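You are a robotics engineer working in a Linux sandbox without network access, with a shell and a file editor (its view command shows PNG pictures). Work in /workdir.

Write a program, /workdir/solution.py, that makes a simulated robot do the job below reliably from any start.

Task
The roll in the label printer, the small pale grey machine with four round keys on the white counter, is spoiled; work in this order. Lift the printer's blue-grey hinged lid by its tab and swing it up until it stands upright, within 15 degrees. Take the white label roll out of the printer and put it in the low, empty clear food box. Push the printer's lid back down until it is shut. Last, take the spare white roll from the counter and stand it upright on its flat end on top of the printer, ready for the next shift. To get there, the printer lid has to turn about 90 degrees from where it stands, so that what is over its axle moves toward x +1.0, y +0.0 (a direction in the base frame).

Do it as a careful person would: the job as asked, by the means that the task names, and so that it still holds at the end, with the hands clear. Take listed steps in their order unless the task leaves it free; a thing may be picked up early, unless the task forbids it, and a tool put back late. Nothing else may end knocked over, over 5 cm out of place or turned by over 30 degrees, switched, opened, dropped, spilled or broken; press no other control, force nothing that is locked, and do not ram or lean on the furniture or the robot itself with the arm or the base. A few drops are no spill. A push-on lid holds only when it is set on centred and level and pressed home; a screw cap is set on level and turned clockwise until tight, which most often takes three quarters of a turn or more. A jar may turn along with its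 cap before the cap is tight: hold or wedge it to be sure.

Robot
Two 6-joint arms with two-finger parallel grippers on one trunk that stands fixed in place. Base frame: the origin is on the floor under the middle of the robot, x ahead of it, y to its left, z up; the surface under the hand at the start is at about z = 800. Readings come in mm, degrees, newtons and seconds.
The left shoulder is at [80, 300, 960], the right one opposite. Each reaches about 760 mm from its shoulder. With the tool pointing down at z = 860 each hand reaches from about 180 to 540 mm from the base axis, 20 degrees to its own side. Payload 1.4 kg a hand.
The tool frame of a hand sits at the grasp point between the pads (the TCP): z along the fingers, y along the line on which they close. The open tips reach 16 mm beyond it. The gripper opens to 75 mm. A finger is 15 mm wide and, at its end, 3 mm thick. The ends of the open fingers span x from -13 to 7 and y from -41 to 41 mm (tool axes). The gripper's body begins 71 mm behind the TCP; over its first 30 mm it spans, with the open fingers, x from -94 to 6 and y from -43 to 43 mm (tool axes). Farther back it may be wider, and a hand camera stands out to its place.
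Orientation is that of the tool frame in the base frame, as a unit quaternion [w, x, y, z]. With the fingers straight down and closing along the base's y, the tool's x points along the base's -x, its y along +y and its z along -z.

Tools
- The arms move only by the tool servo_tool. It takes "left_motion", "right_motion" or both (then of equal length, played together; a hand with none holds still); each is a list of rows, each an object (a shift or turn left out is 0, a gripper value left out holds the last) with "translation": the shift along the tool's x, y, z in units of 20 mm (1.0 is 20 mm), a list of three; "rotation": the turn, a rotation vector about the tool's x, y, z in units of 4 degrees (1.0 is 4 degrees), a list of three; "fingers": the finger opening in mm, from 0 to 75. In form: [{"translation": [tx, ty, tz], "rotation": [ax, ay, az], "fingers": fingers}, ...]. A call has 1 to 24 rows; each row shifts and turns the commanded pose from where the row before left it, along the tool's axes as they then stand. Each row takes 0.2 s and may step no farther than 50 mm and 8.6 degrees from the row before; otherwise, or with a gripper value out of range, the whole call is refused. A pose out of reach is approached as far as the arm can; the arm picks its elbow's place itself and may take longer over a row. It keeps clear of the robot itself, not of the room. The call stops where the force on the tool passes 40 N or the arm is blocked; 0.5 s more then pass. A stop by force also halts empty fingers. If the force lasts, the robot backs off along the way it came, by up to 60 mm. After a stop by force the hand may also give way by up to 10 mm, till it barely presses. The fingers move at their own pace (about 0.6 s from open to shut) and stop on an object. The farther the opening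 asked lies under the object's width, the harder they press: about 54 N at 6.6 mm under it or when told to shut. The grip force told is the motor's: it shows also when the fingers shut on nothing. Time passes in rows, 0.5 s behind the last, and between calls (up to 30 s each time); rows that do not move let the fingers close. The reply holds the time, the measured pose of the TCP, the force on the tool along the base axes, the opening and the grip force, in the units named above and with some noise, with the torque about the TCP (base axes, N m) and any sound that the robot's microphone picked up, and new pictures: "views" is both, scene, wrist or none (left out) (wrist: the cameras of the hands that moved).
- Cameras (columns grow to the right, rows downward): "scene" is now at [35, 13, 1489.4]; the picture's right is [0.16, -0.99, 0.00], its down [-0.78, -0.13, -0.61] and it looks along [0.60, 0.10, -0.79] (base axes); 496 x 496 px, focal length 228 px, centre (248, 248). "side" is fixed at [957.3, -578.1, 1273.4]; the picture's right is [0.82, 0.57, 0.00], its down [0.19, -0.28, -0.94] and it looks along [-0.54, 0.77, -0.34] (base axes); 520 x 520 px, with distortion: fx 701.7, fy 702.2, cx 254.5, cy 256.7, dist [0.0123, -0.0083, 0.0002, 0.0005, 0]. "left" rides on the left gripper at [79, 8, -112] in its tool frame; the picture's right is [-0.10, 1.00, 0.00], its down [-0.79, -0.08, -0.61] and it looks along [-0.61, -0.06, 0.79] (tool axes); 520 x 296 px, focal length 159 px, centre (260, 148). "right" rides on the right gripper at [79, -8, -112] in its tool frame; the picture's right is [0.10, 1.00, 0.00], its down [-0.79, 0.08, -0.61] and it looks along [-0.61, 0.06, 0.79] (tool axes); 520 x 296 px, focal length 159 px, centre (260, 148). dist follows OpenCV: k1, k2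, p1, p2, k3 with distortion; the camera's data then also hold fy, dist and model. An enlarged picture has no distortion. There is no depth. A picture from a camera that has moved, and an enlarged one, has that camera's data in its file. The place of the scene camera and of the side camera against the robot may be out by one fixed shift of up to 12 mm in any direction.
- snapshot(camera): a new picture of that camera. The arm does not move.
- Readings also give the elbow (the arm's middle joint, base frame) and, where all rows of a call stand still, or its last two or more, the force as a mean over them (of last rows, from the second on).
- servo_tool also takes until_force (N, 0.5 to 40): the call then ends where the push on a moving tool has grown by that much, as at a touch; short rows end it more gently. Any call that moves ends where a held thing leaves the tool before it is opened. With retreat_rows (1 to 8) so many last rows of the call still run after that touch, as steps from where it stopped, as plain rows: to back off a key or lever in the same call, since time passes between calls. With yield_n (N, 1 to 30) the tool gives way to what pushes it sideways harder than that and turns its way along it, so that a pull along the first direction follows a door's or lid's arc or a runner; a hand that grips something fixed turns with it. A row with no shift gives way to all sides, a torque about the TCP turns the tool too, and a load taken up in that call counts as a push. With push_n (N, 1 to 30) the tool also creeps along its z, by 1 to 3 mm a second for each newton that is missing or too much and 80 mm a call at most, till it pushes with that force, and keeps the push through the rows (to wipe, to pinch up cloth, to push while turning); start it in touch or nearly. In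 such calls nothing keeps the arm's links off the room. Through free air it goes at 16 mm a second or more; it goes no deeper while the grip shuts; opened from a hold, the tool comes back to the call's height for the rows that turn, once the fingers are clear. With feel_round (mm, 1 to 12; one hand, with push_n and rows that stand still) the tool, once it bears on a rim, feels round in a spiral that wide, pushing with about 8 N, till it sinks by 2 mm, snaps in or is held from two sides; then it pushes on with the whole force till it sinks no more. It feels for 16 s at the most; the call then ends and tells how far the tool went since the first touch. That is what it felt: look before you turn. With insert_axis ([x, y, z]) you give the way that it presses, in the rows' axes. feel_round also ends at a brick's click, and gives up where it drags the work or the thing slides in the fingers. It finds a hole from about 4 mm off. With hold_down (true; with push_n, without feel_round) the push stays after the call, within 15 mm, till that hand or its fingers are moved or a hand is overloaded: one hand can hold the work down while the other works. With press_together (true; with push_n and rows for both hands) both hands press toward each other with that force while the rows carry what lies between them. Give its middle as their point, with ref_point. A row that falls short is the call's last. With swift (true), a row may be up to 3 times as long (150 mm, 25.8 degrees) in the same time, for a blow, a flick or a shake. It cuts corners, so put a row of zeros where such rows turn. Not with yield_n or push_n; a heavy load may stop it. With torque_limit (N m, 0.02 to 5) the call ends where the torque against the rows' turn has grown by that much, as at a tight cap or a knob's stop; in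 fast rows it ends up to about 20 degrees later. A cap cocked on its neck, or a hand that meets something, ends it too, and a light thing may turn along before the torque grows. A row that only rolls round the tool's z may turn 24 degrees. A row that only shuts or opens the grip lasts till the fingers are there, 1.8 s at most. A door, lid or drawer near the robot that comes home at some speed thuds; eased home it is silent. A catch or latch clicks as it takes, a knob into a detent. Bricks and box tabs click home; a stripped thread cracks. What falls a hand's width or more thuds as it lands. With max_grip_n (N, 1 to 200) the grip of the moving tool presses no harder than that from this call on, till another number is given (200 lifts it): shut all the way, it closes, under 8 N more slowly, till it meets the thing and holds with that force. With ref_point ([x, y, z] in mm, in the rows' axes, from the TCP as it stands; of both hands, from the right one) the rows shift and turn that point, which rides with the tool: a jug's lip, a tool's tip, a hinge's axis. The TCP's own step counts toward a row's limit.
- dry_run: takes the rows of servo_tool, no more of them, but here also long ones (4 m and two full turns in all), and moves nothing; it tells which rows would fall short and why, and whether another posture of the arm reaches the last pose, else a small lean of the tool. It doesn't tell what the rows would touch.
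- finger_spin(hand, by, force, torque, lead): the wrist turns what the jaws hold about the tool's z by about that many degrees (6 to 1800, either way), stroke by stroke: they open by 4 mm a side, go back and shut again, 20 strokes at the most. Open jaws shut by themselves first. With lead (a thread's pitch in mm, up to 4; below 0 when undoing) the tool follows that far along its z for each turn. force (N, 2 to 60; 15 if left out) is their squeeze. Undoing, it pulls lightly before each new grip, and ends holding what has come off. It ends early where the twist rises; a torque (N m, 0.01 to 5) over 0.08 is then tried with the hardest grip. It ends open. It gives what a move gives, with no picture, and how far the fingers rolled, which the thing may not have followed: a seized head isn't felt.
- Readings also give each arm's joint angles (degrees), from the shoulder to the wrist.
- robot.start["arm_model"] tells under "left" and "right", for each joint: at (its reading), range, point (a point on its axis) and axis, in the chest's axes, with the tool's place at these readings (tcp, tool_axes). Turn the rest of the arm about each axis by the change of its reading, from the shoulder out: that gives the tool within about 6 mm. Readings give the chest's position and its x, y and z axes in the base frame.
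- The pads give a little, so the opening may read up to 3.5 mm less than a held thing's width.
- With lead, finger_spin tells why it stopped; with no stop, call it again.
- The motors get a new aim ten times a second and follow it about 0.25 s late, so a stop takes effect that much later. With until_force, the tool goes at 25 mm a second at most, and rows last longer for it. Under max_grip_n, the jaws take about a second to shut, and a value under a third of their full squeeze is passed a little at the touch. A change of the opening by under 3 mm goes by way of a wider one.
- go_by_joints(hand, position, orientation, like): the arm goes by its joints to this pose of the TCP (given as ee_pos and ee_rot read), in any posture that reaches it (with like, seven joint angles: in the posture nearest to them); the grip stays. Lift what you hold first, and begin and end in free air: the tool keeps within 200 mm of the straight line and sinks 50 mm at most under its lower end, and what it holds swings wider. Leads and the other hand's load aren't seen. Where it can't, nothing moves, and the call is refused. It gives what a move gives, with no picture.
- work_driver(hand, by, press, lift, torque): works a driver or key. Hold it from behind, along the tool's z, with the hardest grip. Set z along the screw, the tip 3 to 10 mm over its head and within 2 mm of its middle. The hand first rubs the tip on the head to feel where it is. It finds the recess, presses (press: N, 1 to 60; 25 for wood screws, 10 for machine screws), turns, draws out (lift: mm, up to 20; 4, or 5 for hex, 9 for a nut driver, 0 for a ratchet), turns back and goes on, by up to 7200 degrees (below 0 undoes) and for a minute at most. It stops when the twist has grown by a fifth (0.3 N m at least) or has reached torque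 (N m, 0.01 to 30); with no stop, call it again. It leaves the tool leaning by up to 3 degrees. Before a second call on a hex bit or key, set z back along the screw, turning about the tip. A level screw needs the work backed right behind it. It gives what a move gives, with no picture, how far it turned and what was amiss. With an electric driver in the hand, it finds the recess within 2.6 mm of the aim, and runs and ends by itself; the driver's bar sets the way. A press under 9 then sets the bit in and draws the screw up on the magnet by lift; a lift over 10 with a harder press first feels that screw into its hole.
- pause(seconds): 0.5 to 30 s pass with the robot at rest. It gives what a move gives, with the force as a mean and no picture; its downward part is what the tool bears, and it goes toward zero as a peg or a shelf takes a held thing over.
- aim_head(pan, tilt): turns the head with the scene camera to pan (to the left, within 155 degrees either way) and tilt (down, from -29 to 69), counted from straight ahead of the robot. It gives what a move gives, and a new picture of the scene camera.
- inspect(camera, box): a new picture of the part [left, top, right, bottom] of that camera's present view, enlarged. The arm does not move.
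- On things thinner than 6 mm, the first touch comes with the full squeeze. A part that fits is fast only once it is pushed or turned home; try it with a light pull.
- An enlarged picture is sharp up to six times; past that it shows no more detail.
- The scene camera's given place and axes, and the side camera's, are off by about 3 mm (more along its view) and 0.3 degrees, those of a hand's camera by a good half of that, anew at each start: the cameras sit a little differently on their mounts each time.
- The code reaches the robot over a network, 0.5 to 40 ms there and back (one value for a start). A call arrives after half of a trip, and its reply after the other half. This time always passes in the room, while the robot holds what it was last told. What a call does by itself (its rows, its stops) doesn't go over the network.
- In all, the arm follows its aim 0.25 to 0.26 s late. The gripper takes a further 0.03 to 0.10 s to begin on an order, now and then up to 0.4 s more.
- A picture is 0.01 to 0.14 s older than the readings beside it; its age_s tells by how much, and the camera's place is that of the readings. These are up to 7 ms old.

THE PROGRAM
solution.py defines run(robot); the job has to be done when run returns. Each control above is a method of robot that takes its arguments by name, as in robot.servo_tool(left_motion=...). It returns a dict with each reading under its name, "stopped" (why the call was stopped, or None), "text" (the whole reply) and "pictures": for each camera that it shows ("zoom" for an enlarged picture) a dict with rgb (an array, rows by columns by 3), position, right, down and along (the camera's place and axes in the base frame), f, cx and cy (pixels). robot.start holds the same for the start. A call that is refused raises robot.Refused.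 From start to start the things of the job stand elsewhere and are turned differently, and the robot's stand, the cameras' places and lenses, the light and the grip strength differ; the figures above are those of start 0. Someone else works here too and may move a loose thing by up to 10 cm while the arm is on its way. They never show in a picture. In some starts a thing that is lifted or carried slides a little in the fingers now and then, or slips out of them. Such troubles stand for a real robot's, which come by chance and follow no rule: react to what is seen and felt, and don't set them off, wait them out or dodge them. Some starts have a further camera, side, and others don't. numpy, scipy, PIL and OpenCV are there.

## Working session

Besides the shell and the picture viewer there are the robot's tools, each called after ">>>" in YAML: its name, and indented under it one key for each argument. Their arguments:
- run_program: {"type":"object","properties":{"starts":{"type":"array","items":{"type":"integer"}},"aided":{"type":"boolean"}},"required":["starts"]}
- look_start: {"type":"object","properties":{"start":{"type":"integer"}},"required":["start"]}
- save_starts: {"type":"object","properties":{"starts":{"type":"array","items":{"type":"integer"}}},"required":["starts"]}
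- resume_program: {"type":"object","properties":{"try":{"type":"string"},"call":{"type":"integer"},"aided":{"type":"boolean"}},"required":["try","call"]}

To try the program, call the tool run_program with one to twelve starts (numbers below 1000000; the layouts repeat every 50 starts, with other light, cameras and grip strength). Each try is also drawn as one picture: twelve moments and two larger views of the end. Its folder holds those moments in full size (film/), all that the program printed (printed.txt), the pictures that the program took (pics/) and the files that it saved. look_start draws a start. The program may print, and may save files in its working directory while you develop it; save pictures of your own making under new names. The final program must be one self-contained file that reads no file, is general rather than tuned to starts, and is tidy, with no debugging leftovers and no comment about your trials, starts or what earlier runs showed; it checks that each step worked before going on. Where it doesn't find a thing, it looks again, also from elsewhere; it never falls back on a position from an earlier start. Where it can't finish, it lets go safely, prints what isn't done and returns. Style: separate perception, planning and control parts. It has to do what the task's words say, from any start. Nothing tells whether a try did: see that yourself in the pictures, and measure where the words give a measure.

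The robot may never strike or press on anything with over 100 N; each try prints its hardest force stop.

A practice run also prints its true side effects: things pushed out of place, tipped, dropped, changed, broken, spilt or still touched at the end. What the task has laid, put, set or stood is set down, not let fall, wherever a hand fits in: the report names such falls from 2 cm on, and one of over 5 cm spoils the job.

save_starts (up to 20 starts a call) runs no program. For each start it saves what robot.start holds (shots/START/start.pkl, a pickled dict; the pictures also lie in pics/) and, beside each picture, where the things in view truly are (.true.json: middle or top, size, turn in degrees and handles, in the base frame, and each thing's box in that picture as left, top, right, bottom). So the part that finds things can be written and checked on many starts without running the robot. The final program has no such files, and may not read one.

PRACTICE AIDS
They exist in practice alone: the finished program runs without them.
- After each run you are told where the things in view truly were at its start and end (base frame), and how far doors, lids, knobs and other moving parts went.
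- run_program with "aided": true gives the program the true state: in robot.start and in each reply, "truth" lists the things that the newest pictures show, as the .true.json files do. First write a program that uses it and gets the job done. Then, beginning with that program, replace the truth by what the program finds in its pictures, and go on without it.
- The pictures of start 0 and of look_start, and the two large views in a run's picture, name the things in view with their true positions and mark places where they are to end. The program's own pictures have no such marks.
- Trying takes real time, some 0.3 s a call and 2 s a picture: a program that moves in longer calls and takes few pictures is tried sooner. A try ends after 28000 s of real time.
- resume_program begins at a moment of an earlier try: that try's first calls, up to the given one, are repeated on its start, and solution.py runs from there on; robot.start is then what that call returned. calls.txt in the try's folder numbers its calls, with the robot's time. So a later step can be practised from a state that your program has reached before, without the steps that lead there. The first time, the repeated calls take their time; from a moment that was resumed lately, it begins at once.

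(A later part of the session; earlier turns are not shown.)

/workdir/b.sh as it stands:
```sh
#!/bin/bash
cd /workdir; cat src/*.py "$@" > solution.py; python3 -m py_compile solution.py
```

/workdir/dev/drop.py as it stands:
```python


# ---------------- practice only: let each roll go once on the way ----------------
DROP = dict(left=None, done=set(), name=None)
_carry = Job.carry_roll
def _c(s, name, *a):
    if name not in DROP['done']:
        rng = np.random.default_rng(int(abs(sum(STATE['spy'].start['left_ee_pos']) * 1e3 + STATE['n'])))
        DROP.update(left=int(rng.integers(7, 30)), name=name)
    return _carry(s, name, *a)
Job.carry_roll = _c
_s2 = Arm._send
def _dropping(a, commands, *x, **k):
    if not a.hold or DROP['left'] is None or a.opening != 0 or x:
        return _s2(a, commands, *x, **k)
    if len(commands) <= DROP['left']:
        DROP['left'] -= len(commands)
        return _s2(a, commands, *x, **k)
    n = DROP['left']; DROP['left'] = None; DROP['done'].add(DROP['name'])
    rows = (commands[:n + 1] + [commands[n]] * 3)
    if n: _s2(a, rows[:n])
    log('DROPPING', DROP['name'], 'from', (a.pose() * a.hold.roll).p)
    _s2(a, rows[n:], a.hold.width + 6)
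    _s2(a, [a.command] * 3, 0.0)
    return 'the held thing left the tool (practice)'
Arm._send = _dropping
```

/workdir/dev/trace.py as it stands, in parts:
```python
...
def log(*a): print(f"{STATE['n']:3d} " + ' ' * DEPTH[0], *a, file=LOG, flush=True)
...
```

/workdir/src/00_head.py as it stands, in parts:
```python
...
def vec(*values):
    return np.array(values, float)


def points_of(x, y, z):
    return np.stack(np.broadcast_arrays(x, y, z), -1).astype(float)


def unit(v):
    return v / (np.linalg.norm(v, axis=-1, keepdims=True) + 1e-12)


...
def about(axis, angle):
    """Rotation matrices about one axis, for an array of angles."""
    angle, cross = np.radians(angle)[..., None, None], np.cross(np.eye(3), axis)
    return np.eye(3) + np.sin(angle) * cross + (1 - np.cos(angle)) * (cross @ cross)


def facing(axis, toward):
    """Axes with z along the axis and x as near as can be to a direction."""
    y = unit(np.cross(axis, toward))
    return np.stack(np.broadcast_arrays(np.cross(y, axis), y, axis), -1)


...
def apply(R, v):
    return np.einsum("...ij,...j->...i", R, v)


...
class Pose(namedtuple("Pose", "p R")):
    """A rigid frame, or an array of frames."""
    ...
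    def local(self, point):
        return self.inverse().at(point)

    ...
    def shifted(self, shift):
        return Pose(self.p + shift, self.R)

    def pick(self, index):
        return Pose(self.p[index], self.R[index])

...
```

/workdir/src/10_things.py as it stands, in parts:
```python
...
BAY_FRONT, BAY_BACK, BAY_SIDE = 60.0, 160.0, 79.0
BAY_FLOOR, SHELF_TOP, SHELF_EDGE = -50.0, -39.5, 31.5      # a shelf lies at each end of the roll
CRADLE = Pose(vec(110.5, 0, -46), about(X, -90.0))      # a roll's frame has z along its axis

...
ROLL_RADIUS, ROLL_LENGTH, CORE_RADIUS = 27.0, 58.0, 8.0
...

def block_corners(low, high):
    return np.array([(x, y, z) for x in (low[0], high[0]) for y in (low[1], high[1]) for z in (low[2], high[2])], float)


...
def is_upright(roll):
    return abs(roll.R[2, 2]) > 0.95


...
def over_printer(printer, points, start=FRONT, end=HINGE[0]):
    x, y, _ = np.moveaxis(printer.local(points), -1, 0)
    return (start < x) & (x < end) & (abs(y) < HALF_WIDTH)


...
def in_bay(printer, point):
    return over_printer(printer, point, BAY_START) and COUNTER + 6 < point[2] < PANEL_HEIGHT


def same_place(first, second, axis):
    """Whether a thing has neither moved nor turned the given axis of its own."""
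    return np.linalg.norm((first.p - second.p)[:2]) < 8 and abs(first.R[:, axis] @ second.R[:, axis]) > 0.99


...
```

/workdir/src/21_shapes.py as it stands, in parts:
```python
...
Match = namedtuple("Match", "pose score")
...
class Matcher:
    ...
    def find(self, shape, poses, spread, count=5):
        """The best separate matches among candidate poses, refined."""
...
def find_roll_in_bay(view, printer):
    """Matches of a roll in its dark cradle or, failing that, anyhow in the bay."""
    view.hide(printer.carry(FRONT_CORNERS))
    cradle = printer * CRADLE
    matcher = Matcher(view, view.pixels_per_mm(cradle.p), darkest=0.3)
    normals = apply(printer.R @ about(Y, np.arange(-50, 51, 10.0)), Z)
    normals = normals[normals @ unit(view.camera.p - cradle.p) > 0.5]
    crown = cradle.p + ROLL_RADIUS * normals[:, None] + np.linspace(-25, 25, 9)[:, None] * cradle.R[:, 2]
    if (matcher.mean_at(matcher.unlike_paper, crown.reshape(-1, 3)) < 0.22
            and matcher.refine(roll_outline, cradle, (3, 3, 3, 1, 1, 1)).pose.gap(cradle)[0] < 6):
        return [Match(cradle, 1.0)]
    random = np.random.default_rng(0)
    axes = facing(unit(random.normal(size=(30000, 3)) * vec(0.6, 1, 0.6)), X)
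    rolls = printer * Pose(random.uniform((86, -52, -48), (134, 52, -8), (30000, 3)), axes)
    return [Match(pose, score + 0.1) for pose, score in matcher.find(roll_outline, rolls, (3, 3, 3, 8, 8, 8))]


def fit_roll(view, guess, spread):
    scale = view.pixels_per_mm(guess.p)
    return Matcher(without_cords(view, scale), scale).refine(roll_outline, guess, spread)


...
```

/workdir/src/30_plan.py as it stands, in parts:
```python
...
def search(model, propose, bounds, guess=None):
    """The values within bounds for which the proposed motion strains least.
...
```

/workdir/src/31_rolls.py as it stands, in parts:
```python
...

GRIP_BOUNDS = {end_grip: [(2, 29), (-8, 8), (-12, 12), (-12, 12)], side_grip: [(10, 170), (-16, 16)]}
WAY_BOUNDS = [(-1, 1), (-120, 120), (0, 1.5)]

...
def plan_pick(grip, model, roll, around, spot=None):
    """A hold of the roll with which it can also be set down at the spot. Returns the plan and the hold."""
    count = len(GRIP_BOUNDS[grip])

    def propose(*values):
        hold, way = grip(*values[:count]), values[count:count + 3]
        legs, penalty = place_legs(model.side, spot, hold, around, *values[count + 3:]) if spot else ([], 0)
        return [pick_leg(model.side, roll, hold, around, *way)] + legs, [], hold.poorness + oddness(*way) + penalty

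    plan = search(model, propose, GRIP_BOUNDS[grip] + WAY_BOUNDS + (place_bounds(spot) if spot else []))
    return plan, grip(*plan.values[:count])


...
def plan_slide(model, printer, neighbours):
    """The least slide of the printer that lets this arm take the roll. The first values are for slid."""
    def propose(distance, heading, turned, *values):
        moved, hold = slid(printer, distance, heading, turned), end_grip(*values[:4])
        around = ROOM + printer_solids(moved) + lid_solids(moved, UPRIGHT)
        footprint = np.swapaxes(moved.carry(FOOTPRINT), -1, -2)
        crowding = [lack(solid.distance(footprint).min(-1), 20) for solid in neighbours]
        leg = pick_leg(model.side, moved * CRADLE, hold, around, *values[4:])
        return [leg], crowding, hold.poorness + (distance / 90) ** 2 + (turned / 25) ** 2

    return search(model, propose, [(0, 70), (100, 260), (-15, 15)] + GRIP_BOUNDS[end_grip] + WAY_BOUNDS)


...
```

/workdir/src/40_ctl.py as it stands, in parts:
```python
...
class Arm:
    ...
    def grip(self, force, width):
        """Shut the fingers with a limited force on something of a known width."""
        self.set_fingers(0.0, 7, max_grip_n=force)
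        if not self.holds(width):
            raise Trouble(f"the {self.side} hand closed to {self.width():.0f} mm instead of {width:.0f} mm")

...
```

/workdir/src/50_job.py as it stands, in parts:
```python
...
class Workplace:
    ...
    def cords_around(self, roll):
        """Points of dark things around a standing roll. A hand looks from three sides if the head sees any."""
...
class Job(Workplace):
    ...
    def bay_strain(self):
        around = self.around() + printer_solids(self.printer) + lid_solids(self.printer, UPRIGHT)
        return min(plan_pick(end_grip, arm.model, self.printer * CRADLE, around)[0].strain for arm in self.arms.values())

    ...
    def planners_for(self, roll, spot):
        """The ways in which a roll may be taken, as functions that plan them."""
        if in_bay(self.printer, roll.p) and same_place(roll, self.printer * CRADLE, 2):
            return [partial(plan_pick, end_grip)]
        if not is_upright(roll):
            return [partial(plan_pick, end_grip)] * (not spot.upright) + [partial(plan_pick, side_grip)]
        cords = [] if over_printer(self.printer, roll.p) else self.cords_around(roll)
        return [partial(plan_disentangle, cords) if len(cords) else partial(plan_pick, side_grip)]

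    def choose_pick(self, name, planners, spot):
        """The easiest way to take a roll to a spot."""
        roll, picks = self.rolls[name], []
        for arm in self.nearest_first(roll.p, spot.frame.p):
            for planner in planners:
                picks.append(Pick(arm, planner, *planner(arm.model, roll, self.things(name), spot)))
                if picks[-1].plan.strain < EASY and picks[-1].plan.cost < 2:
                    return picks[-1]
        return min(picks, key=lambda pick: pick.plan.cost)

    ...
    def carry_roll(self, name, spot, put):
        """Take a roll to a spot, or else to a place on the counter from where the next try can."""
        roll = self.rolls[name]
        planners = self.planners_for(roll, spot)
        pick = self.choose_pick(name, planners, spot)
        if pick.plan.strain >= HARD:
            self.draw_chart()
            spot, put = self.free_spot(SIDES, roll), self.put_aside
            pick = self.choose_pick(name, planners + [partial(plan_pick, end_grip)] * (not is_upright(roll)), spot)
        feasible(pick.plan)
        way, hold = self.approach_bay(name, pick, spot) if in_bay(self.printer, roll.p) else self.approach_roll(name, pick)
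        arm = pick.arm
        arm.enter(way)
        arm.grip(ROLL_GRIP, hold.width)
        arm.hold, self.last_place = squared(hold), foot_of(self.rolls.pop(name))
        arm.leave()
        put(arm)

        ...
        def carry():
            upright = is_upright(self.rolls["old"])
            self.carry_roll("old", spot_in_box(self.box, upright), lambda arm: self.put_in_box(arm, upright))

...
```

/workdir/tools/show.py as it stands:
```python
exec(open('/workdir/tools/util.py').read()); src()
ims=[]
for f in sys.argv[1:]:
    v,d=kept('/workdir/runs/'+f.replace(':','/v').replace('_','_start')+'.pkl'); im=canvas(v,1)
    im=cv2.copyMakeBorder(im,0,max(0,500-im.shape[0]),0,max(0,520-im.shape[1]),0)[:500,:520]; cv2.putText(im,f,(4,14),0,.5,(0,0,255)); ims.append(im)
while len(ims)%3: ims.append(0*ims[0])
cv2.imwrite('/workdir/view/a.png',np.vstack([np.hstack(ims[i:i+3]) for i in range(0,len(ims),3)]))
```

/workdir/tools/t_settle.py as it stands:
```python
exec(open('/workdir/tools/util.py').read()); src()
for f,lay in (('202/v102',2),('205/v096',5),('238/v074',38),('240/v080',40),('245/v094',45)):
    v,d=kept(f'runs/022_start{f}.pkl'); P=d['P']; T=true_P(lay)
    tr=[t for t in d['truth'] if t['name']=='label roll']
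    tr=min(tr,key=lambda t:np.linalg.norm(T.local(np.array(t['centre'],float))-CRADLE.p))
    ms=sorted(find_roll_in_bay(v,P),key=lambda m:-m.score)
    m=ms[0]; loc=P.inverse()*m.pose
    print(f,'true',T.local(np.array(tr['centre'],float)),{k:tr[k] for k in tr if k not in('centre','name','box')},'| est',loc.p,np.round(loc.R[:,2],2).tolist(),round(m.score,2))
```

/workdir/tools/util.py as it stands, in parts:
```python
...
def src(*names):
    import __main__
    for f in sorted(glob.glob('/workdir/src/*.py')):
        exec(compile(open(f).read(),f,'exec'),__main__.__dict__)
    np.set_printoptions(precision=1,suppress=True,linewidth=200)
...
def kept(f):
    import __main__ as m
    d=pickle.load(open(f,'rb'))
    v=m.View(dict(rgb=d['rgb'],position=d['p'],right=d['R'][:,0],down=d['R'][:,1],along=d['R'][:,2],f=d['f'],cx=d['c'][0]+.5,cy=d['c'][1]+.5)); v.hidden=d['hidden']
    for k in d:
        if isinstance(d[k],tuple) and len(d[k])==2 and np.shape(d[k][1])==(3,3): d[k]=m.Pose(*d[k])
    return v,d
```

```bash
cd /workdir && python3 - <<'EOF'
import re
p='src/10_things.py'; s=open(p).read()
s=s.replace('''BAY_FLOOR, SHELF_TOP, SHELF_EDGE = -50.0, -39.5, 31.5      # a shelf lies at each end of the roll
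''','''BAY_FLOOR, POCKET_FLOOR = -50.0, -73.0      # the roll lies in a pocket
SHELF_TOP, SHELF_EDGE = -39.5, 31.5         # and a shelf is at each end of it
''')
s=s.replace('''def block_corners(low, high):''','''def rolls_in_bay(x, y, axis):
    """Rolls in the printer's frame, lowered with these axes until they touch something."""
    rolls = Pose(points_of(x, y, 0), facing(axis, X))
    rings = ([(ROLL_RADIUS, z) for z in np.linspace(-0.5, 0.5, 13) * ROLL_LENGTH]
             + [(radius, z * ROLL_LENGTH) for radius in (5, 11, 17, 22) for z in (-0.5, 0.5)])
    skin = np.concatenate([apply(about(Z, np.arange(0, 360, 22.5)), vec(radius, 0, z)) for radius, z in rings])
    x, y, z = np.moveaxis(rolls.carry(skin), -1, 0)
    ground = np.select([(x < BAY_FRONT) | (x > BAY_BACK) | (abs(y) > BAY_SIDE), abs(y) > SHELF_EDGE,
                        abs(x - CRADLE.p[0]) > ROLL_RADIUS + 3], [0, SHELF_TOP, BAY_FLOOR], POCKET_FLOOR)
    return rolls.shifted((ground - z).max(-1, keepdims=True) * Z)


def block_corners(low, high):''',1)
open(p,'w').write(s)
p='src/21_shapes.py'; s=open(p).read()
old=s[s.index("    axes = facing(unit(random.normal(size=(30000"):s.index("def fit_roll(")]
new='''    x, y = random.uniform((86, -52), (134, 52), (15000, 2)).T
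    rolls = rolls_in_bay(x, y, unit(random.normal(size=(len(x), 3)) * vec(0.6, 1, 0.6)))
    rolls = printer * rolls.pick(rolls.p[:, 2] < 0)
    return [Match(pose, score + 0.1) for pose, score in matcher.find(roll_outline, rolls, (2, 2, 2, 8, 8, 8))]


'''
s=s.replace(old,new)
open(p,'w').write(s)
EOF
time python3 tools/t_settle.py; grep -l "find_roll_in_bay" runs/*/log.txt | xargs grep -h "find_roll_in_bay" | grep -v "1.00" | head -30; grep -l "find_roll_in_bay" runs/*/log.txt
```

```text
202/v102 true [111.4  -0.7 -28. ] {'size': [54.0, 54.0, 58.0], 'yaw': 179.0, 'tilt': 131, 'foot_top_z': [809.0, 904.0]} | est [108.8   0.1 -25.2] [-0.01, -0.76, -0.64] 0.92
205/v096 true [113.2  -0.7 -28. ] {'size': [54.0, 54.0, 58.0], 'yaw': 166.0, 'tilt': 133, 'foot_top_z': [809.0, 905.0]} | est [114.2  -0.7 -30.7] [0.02, 0.74, 0.68] 0.94
238/v074 true [109.3  -2.7 -28. ] {'size': [54.0, 54.0, 58.0], 'yaw': 140.0, 'tilt': 138, 'foot_top_z': [811.0, 903.0]} | est [109.1  -1.9 -29.8] [-0.02, 0.68, -0.73] 0.95
240/v080 true [111.  -1. -28.] {'size': [54.0, 54.0, 58.0], 'yaw': 167.0, 'tilt': 131, 'foot_top_z': [812.0, 902.0]} | est [101.1  -0.5 -17.7] [-0.02, -0.76, -0.65] 0.99
245/v094 true [107.8  -2.1 -28. ] {'size': [54.0, 54.0, 58.0], 'yaw': -161.0, 'tilt': 136, 'foot_top_z': [809.0, 904.0]} | est [109.   -1.5 -29.4] [0.01, 0.7, -0.71] 0.95
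118    find_roll_in_bay P[ 498.5 -130.8  885. ]/9.2 -> m([ 585.3 -104.4  870.9] ax[0.44, -0.18, -0.88] h15 0.34) m([ 590.9 -156.2  872.7] ax[0.48, -0.22, -0.85] h17 0.32) m([ 611.3 -109.   839.1] ax[-0.4, 0.18, 0.9] h13 0.27) 
117    find_roll_in_bay P[495.7   8.8 885. ]/-51.0 -> m([530.4 -81.  839.6] ax[-0.79, -0.48, 0.37] h-57 0.30) m([545.  -70.5 834.1] ax[-0.37, 0.79, -0.5] h-4 0.30) m([547.1 -61.6 857.8] ax[-0.2, 0.83, -0.52] h-13 0.27) 
 89    find_roll_in_bay P[ 448.4 -203.7  885. ]/72.4 -> m([448.7 -90.  858.3] ax[0.51, -0.11, -0.85] h71 0.49) m([486.9 -99.8 840.4] ax[0.26, 0.96, 0.09] h54 0.26) m([ 427.2 -108.7  871.4] ax[0.32, -0.26, -0.91] h71 0.06) 
 90    find_roll_in_bay P[455.   92.5 885. ]/-74.7 -> m([444.4   0.8 856.3] ax[0.52, -0.01, -0.86] h-73 0.45) m([536.3 -23.  878.1] ax[-0.73, 0.11, 0.68] h-89 0.17) m([437.5 -24.4 852.2] ax[0.5, -0.04, -0.87] h-78 0.13) 
 91    find_roll_in_bay P[455.   92.5 885. ]/-74.7 -> m([535.  -26.3 879.5] ax[-0.67, 0.06, 0.74] h-87 0.24) m([438.3 -27.2 851.7] ax[0.49, -0.05, -0.87] h-80 0.12) m([469.9 -20.7 870. ] ax[0.17, 0.83, -0.53] h-37 0.11) 
135    find_roll_in_bay P[454.9  92.5 885. ]/-74.7 -> m([535.3 -26.4 880.7] ax[-0.68, 0.05, 0.73] h-81 0.25) m([437.6 -24.1 851.6] ax[0.5, -0.04, -0.87] h-80 0.15) m([470.2 -20.4 869.7] ax[0.15, 0.84, -0.52] h-36 0.10) 
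 99    find_roll_in_bay P[455.   92.6 885. ]/-74.7 -> m([535.9 -22.9 878.7] ax[-0.71, 0.12, 0.69] h-90 0.16) m([437.4 -25.8 852.7] ax[0.49, -0.05, -0.87] h-82 0.13) m([457.8  -3.9 842.7] ax[-0.4, 0.88, 0.28] h-102 0.10) 
 94    find_roll_in_bay P[462.9  91.5 885. ]/-74.8 -> m([451.1 -19.1 866.8] ax[-0.53, 0.03, 0.85] h-76 0.49) m([466.5  -4.5 841.5] ax[-0.4, 0.87, 0.28] h-99 0.18) m([477.4 -21.4 870.1] ax[0.18, 0.84, -0.52] h-41 0.17) 
116    find_roll_in_bay P[452.2 -21.4 885. ]/18.6 -> m([535.3  13.  848.1] ax[0.41, -0.06, -0.91] h20 0.27) m([556.8  16.6 851.6] ax[-0.21, 0.97, -0.14] h13 0.24) m([562.7 -36.4 853.7] ax[-0.38, 0.19, 0.91] h27 0.20) 
 75    find_roll_in_bay P[384.8   1.2 885. ]/-12.5 -> m([468.8 -17.6 842.3] ax[0.13, 0.98, 0.15] h-8 0.54) m([484.7 -22.3 866.7] ax[0.09, 0.98, 0.16] h-5 0.40) m([497.8 -23.1 849.7] ax[0.09, 0.98, 0.17] h-6 0.39) 
 76    find_roll_in_bay P[384.8   1.2 885. ]/-12.5 -> m([472.  -18.4 834.5] ax[-0.77, 0.18, -0.61] h-14 0.59) m([471.8 -21.3 860.2] ax[-0.12, -0.99, -0.11] h-7 0.40) m([476.3 -22.4 877.7] ax[0.11, 0.99, 0.13] h-6 0.40) 
102    find_roll_in_bay P[454.8 -57.2 885. ]/23.3 -> m([570.7 -14.1 841. ] ax[-0.3, 0.7, 0.65] h23 0.92) m([556.1 -14.  858.3] ax[0.3, -0.71, -0.64] h23 0.92) m([543.5 -13.4 873. ] ax[0.29, -0.69, -0.66] h24 0.88) 
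109    find_roll_in_bay P[454.7 -57.2 885. ]/23.3 -> m([570.4 -14.  841.2] ax[-0.29, 0.7, 0.66] h24 0.93) m([552.1 -13.9 862.7] ax[0.29, -0.7, -0.65] h22 0.92) m([541.6 -13.5 874.8] ax[0.28, -0.7, -0.66] h22 0.87) 
116    find_roll_in_bay P[454.7 -57.2 885. ]/23.3 -> m([570.8 -14.  840.9] ax[-0.3, 0.69, 0.66] h23 0.92) m([552.1 -13.9 862.7] ax[0.29, -0.7, -0.65] h22 0.92) m([543.4 -13.4 872.8] ax[0.29, -0.69, -0.66] h22 0.89) 
123    find_roll_in_bay P[454.7 -57.2 885. ]/23.3 -> m([570.7 -14.2 840.9] ax[-0.29, 0.7, 0.65] h22 0.92) m([552.1 -13.8 862.7] ax[0.29, -0.7, -0.65] h22 0.92) m([542.8 -13.4 873.5] ax[0.29, -0.7, -0.66] h24 0.88) 
130    find_roll_in_bay P[454.7 -57.2 885. ]/23.3 -> m([570.9 -14.  840.5] ax[-0.29, 0.7, 0.65] h23 0.93) m([551.9 -13.8 863. ] ax[0.29, -0.7, -0.65] h22 0.92) m([541.6 -13.5 874.7] ax[0.28, -0.7, -0.66] h22 0.87) 
137    find_roll_in_bay P[454.7 -57.2 885. ]/23.3 -> m([570.9 -14.1 840.8] ax[-0.3, 0.7, 0.65] h23 0.93) m([552.2 -13.8 862.6] ax[0.29, -0.7, -0.65] h23 0.92) m([543.  -13.4 873.3] ax[0.29, -0.7, -0.66] h23 0.89) 
 96    find_roll_in_bay P[455.  -21.8 885. ]/18.1 -> m([575.1  13.7 842.1] ax[0.24, -0.7, -0.67] h19 0.94) m([561.4  12.7 857.1] ax[-0.21, 0.71, 0.67] h17 0.93) m([551.   13.7 869.3] ax[0.21, -0.69, -0.7] h19 0.93) 
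100    find_roll_in_bay P[454.9 -21.8 885. ]/18.1 -> m([579.4  13.9 836.9] ax[0.23, -0.7, -0.68] h18 0.95) m([570.   13.8 848.1] ax[0.23, -0.7, -0.68] h18 0.95) m([551.1  13.3 869.4] ax[0.22, -0.69, -0.69] h18 0.92) 
104    find_roll_in_bay P[454.9 -21.8 885. ]/18.1 -> m([579.3  13.9 837.1] ax[0.23, -0.7, -0.68] h18 0.95) m([570.1  13.8 847.9] ax[0.23, -0.7, -0.68] h19 0.95) m([551.1  13.2 869.4] ax[0.22, -0.7, -0.68] h19 0.92) 
108    find_roll_in_bay P[454.9 -21.8 885. ]/18.1 -> m([579.2  13.9 837.1] ax[0.23, -0.7, -0.68] h18 0.95) m([570.   13.8 848.1] ax[0.23, -0.69, -0.68] h19 0.95) m([551.   13.3 869.4] ax[0.22, -0.69, -0.69] h18 0.93) 
112    find_roll_in_bay P[454.9 -21.8 885. ]/18.1 -> m([578.9  13.9 837.4] ax[0.23, -0.7, -0.68] h18 0.95) m([569.9  13.8 848.1] ax[0.23, -0.7, -0.68] h18 0.95) m([551.2  13.4 869.2] ax[0.22, -0.69, -0.69] h18 0.92) 
116    find_roll_in_bay P[454.9 -21.8 885. ]/18.1 -> m([579.2  13.9 837.1] ax[0.23, -0.7, -0.68] h18 0.95) m([569.6  13.7 848.4] ax[0.23, -0.7, -0.68] h18 0.95) m([551.3  13.2 869.1] ax[0.22, -0.69, -0.69] h19 0.93) 
101    find_roll_in_bay P[486.8   2.5 885. ]/0.8 -> m([583.2   7.  865.4] ax[-0.02, 1.0, 0.03] h1 0.32) m([601.8   8.5 846.6] ax[-0.03, 1.0, 0.08] h2 0.27) m([574.5 -52.7 872.8] ax[-0.36, 0.21, 0.91] h3 0.27) 
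102    find_roll_in_bay P[486.8   2.5 885. ]/0.8 -> m([583.6   7.1 864.9] ax[-0.05, 1.0, 0.04] h3 0.33) m([602.7   8.7 846.2] ax[-0.03, 1.0, 0.08] h2 0.28) m([592.  -50.6 845.7] ax[0.46, -0.1, -0.88] h4 0.26) 
128    find_roll_in_bay P[486.8   2.4 885. ]/0.8 -> m([580.6   7.  848.6] ax[-0.0, 1.0, 0.02] h0 0.39) m([584.7   8.  866.5] ax[0.0, 1.0, 0.09] h-0 0.33) m([602.4   8.6 846.5] ax[-0.03, 1.0, 0.08] h2 0.28) 
 74    find_roll_in_bay P[430.2  45.  885. ]/-17.5 -> m([536.7  10.6 851. ] ax[0.18, 0.66, -0.73] h-16 0.95) m([518.7  10.  873.7] ax[0.16, 0.65, -0.74] h-16 0.91) m([541.1  -4.3 859.1] ax[0.65, 0.0, -0.76] h-30 0.67) 
 78    find_roll_in_bay P[430.3  45.  885. ]/-17.5 -> m([536.5  10.6 851.4] ax[0.17, 0.66, -0.73] h-17 0.95) m([520.1  10.1 873. ] ax[0.18, 0.65, -0.74] h-17 0.92) m([538.5  -4.7 862.4] ax[0.65, 0.0, -0.76] h-33 0.71) 
 82    find_roll_in_bay P[430.3  45.  885. ]/-17.5 -> m([536.2  10.7 851.6] ax[0.17, 0.66, -0.73] h-16 0.94) m([519.3  10.1 873.3] ax[0.17, 0.65, -0.74] h-16 0.90) m([540.9  -5.6 860.6] ax[0.65, 0.0, -0.76] h-37 0.76) 
 86    find_roll_in_bay P[430.3  45.  885. ]/-17.5 -> m([535.8  10.6 851.9] ax[0.17, 0.66, -0.73] h-14 0.94) m([518.7   9.9 873.8] ax[0.16, 0.65, -0.74] h-15 0.90) m([520.6  21.7 861.3] ax[-0.63, -0.05, 0.77] h-29 0.70) 
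runs/015_start10/log.txt
runs/015_start19/log.txt
runs/015_start36/log.txt
runs/018_start49/log.txt
runs/019_start49/log.txt
runs/019_start99/log.txt
runs/020_start105/log.txt
runs/021_start135/log.txt
runs/022_start202/log.txt
runs/022_start205/log.txt
runs/022_start211/log.txt
runs/022_start214/log.txt
runs/022_start228/log.txt
runs/022_start238/log.txt
runs/022_start240/log.txt
runs/022_start245/log.txt
real	0m3.785s
user	0m3.214s
sys	0m0.780s
```

```bash
cd /workdir && sed -i 's/^    print(f,.*/    print(f,T.local(np.array(tr["centre"],float)),[(P.local(m.pose.p),round(m.score,2)) for m in ms])/' tools/t_settle.py && python3 tools/t_settle.py; python3 tools/show.py 022_240:080 022_202:102 022_245:094; cat runs/022_start240/calls.txt | sed -n 60,90p | cut -c1-150
```

```text
202/v102 [111.4  -0.7 -28. ] [(array([108.8,   0.1, -25.2]), np.float64(0.92)), (array([ 98.6,   5.3, -12. ]), np.float64(0.88)), (array([118.9,  15.9, -20.9]), np.float64(0.78)), (array([106. ,  21.1,  -5.6]), np.float64(0.71)), (array([120.2,  -3.8, -13.5]), np.float64(0.22))]
205/v096 [113.2  -0.7 -28. ] [(array([114.2,  -0.7, -30.7]), np.float64(0.94)), (array([103.1,   2.8, -16.9]), np.float64(0.92)), (array([90.1,  6.1, -4. ]), np.float64(0.89)), (array([115.8,   7.6, -13.5]), np.float64(0.72)), (array([120.6,  -8. , -11.5]), np.float64(0.18))]
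238/v074 [109.3  -2.7 -28. ] [(array([109.1,  -1.9, -29.8]), np.float64(0.95)), (array([91.2, -7.8, -6.5]), np.float64(0.88)), (array([107.1, -11.1, -10.6]), np.float64(0.64)), (array([120.5, -25.5,  -3.9]), np.float64(0.44)), (array([120.9,   2.5, -21.5]), np.float64(0.26))]
240/v080 [111.  -1. -28.] [(array([101.1,  -0.5, -17.7]), np.float64(0.99)), (array([113.5,  -1.1, -31.4]), np.float64(0.98)), (array([88.9,  0.9, -4.1]), np.float64(0.86)), (array([115.3, -12.3,  -8.3]), np.float64(0.23)), (array([117. ,   8.2,  -9.9]), np.float64(0.21))]
245/v094 [107.8  -2.1 -28. ] [(array([109. ,  -1.5, -29.4]), np.float64(0.95)), (array([ 95.6,  -5.3, -15. ]), np.float64(0.93)), (array([104.2, -21. ,  -5.1]), np.float64(0.69)), (array([114.9,  -9.5, -14.1]), np.float64(0.35)), (array([118.8,   8.8, -17.5]), np.float64(0.19))]
60 128.8 s inspect
61 130.9 s servo_tool
62 132.2 s servo_tool
63 133.6 s servo_tool
64 134.5 s servo_tool
65 135.4 s servo_tool
66 136.6 s servo_tool
67 137.5 s servo_tool
68 138.6 s servo_tool
69 141.1 s servo_tool
70 144.5 s servo_tool
71 149.3 s servo_tool
72 150.6 s servo_tool
73 153.5 s servo_tool
74 154.5 s servo_tool
75 156.2 s servo_tool
76 161.6 s servo_tool
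77 163.1 s servo_tool
78 163.1 s inspect
79 163.8 s inspect
80 164.6 s inspect
81 177.2 s inspect
82 198.9 s servo_tool
83 199.8 s servo_tool
84 199.8 s inspect
85 205.5 s servo_tool
86 205.6 s inspect
87 207.4 s servo_tool
88 208.5 s servo_tool
89 209.6 s servo_tool
90 210.6 s servo_tool
```

View /workdir/view/a.png

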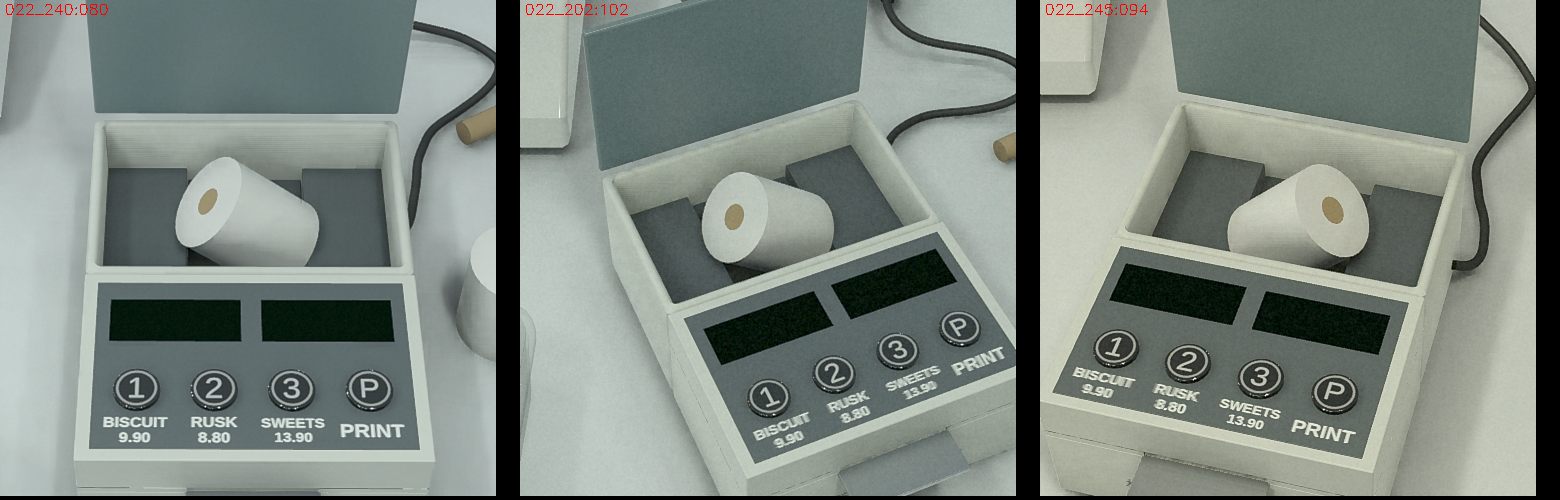

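```bash
cd /workdir && python3 - <<'EOF'
p='src/21_shapes.py'; s=open(p).read()
s=s.replace('''    """Matches of a roll in its dark cradle or, failing that, anyhow in the bay."""''','''    """Matches of a roll in its dark cradle or, failing that, askew in the bay; the lower the likelier."""''')
s=s.replace('''    return [Match(pose, score + 0.1) for pose, score in matcher.find(roll_outline, rolls, (2, 2, 2, 8, 8, 8))]''',
'''    return [Match(pose, score + 0.13 - (pose.p - cradle.p)[2] / 300)
            for pose, score in matcher.find(roll_outline, rolls, (2, 2, 2, 8, 8, 8))]''')
open(p,'w').write(s)

p='src/31_rolls.py'; s=open(p).read()
s=s.replace('''GRIP_BOUNDS = {end_grip: [(2, 29), (-8, 8), (-12, 12), (-12, 12)], side_grip: [(10, 170), (-16, 16)]}
''','''Grip = namedtuple("Grip", "hold bounds")
END_GRIP = Grip(end_grip, [(2, 29), (-8, 8), (-12, 12), (-12, 12)])
SKEWED_GRIP = Grip(end_grip, [(2, 31), (-8, 8), (-20, 20), (-20, 20)])
SIDE_GRIP = Grip(side_grip, [(10, 170), (-16, 16)])
''')
s=s.replace('''    count = len(GRIP_BOUNDS[grip])
''','''    count = len(grip.bounds)
''')
s=s.replace("hold, way = grip(*values[:count]), values","hold, way = grip.hold(*values[:count]), values")
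s=s.replace("search(model, propose, GRIP_BOUNDS[grip] + WAY","search(model, propose, grip.bounds + WAY")
s=s.replace("return plan, grip(*plan.values[:count])","return plan, grip.hold(*plan.values[:count])")
s=s.replace("GRIP_BOUNDS[end_grip]","END_GRIP.bounds")
open(p,'w').write(s)

p='src/50_job.py'; s=open(p).read()
s=s.replace("plan_pick(end_grip, arm.model","plan_pick(END_GRIP, arm.model")
old=s[s.index("        if in_bay(self.printer, roll.p) and same_place"):s.index("    def choose_pick")]
new='''        if in_bay(self.printer, roll.p):
            grips = [END_GRIP] if same_place(roll, self.printer * CRADLE, 2) else [SKEWED_GRIP, SIDE_GRIP]
            return [partial(plan_pick, grip) for grip in grips]
        if not is_upright(roll):
            return [partial(plan_pick, END_GRIP)] * (not spot.upright) + [partial(plan_pick, SIDE_GRIP)]
        cords = [] if over_printer(self.printer, roll.p) else self.cords_around(roll)
        return [partial(plan_disentangle, cords) if len(cords) else partial(plan_pick, SIDE_GRIP)]

'''
s=s.replace(old,new)
s=s.replace("planners + [partial(plan_pick, end_grip)] * (not is_upright(roll)), spot)","planners + [partial(plan_pick, END_GRIP)] * (not is_upright(roll)), spot)")
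open(p,'w').write(s)
EOF
grep -n "GRIP_BOUNDS\|end_grip\|side_grip" src/*.py tools/mock.py dev/*.py | cut -c1-170
cat > tools/t_settle.py <<'EOF'
exec(open('/workdir/tools/util.py').read()); src()
import re
seen=set()
for lg in sorted(glob.glob('runs/0[12]*/log.txt')):
    for l in open(lg):
        if 'find_roll_in_bay' in l:
            n=int(l.split()[0]); f=os.path.dirname(lg)+f'/v{n:03d}.pkl'
            if not os.path.exists(f): continue
            v,d=kept(f); P=d['P']
            tr=[t for t in d['truth'] or [] if t['name']=='label roll']
            tr=[P.local(np.array(t['centre'],float)) for t in tr]; tr=[t for t in tr if np.linalg.norm(t-CRADLE.p)<70]
            key=(lg,len(tr),'tool' in d,str(v.camera.R.round(1)))
            if key in seen: continue
            seen.add(key)
            m=max(find_roll_in_bay(v,P),key=lambda m:m.score)
            print(f[5:],'hand' if 'tool' in d else '',tr,P.local(m.pose.p),round(m.score,2),flush=True)
EOF
python3 tools/t_settle.py
```

```text
src/31_rolls.py:10:def end_grip(depth, forward, skew, twist):
src/31_rolls.py:17:def side_grip(lean, along, ahead=0.0):
src/31_rolls.py:31:END_GRIP = Grip(end_grip, [(2, 29), (-8, 8), (-12, 12), (-12, 12)])
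src/31_rolls.py:32:SKEWED_GRIP = Grip(end_grip, [(2, 31), (-8, 8), (-20, 20), (-20, 20)])
src/31_rolls.py:33:SIDE_GRIP = Grip(side_grip, [(10, 170), (-16, 16)])
src/31_rolls.py:92:        hold = side_grip(lean, along, ahead)
src/31_rolls.py:106:    return plan, side_grip(*plan.values[:3])
src/31_rolls.py:150:        moved, hold = slid(printer, distance, heading, turned), end_grip(*values[:4])
015_start10/v118.pkl  [] [ 86.8  11.8 -11.6] 0.25
015_start19/v117.pkl  [] [104.5  -6.8 -29.7] 0.15
015_start36/v089.pkl  [] [126.9 -43.   -0.7] 0.12
018_start49/v090.pkl  [] [88.4 41.   1.8] 0.19
019_start49/v099.pkl  [] [115.1  -4.  -31.2] 0.08
019_start99/v094.pkl  [] [115.4  -4.3 -31.2] 0.15
020_start105/v116.pkl  [] [106.4   4.8 -43.4] 0.29
021_start135/v075.pkl  [] [109.8  -0.4 -27.7] 0.37
022_start202/v102.pkl  [array([108.5,   3.6, -28. ])] [108.8   0.1 -25.2] 0.88
022_start205/v096.pkl  [array([120.8,  -0.8, -28. ])] [114.2  -0.7 -30.7] 0.91
022_start211/v106.pkl  [array([112. ,   4.4, -46. ])] [110.5   0.  -46. ] 1.0
022_start214/v101.pkl  [] [104.3   3.  -28.1] 0.27
022_start228/v078.pkl  [array([116.5,  -2.5, -46. ])] [110.5   0.  -46. ] 1.0
022_start238/v074.pkl  [array([111.7,  -2.5, -28. ])] [109.1  -1.9 -29.8] 0.93
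022_start240/v080.pkl  [array([109.7,  -0.5, -28. ])] [113.5  -1.1 -31.4] 0.96
022_start245/v094.pkl  [array([116.9,   6.8, -28. ])] [109.   -1.5 -29.4] 0.93
```

```bash
cd /workdir && ./b.sh dev/trace.py dev/drop.py
```

```text
(no output)
```

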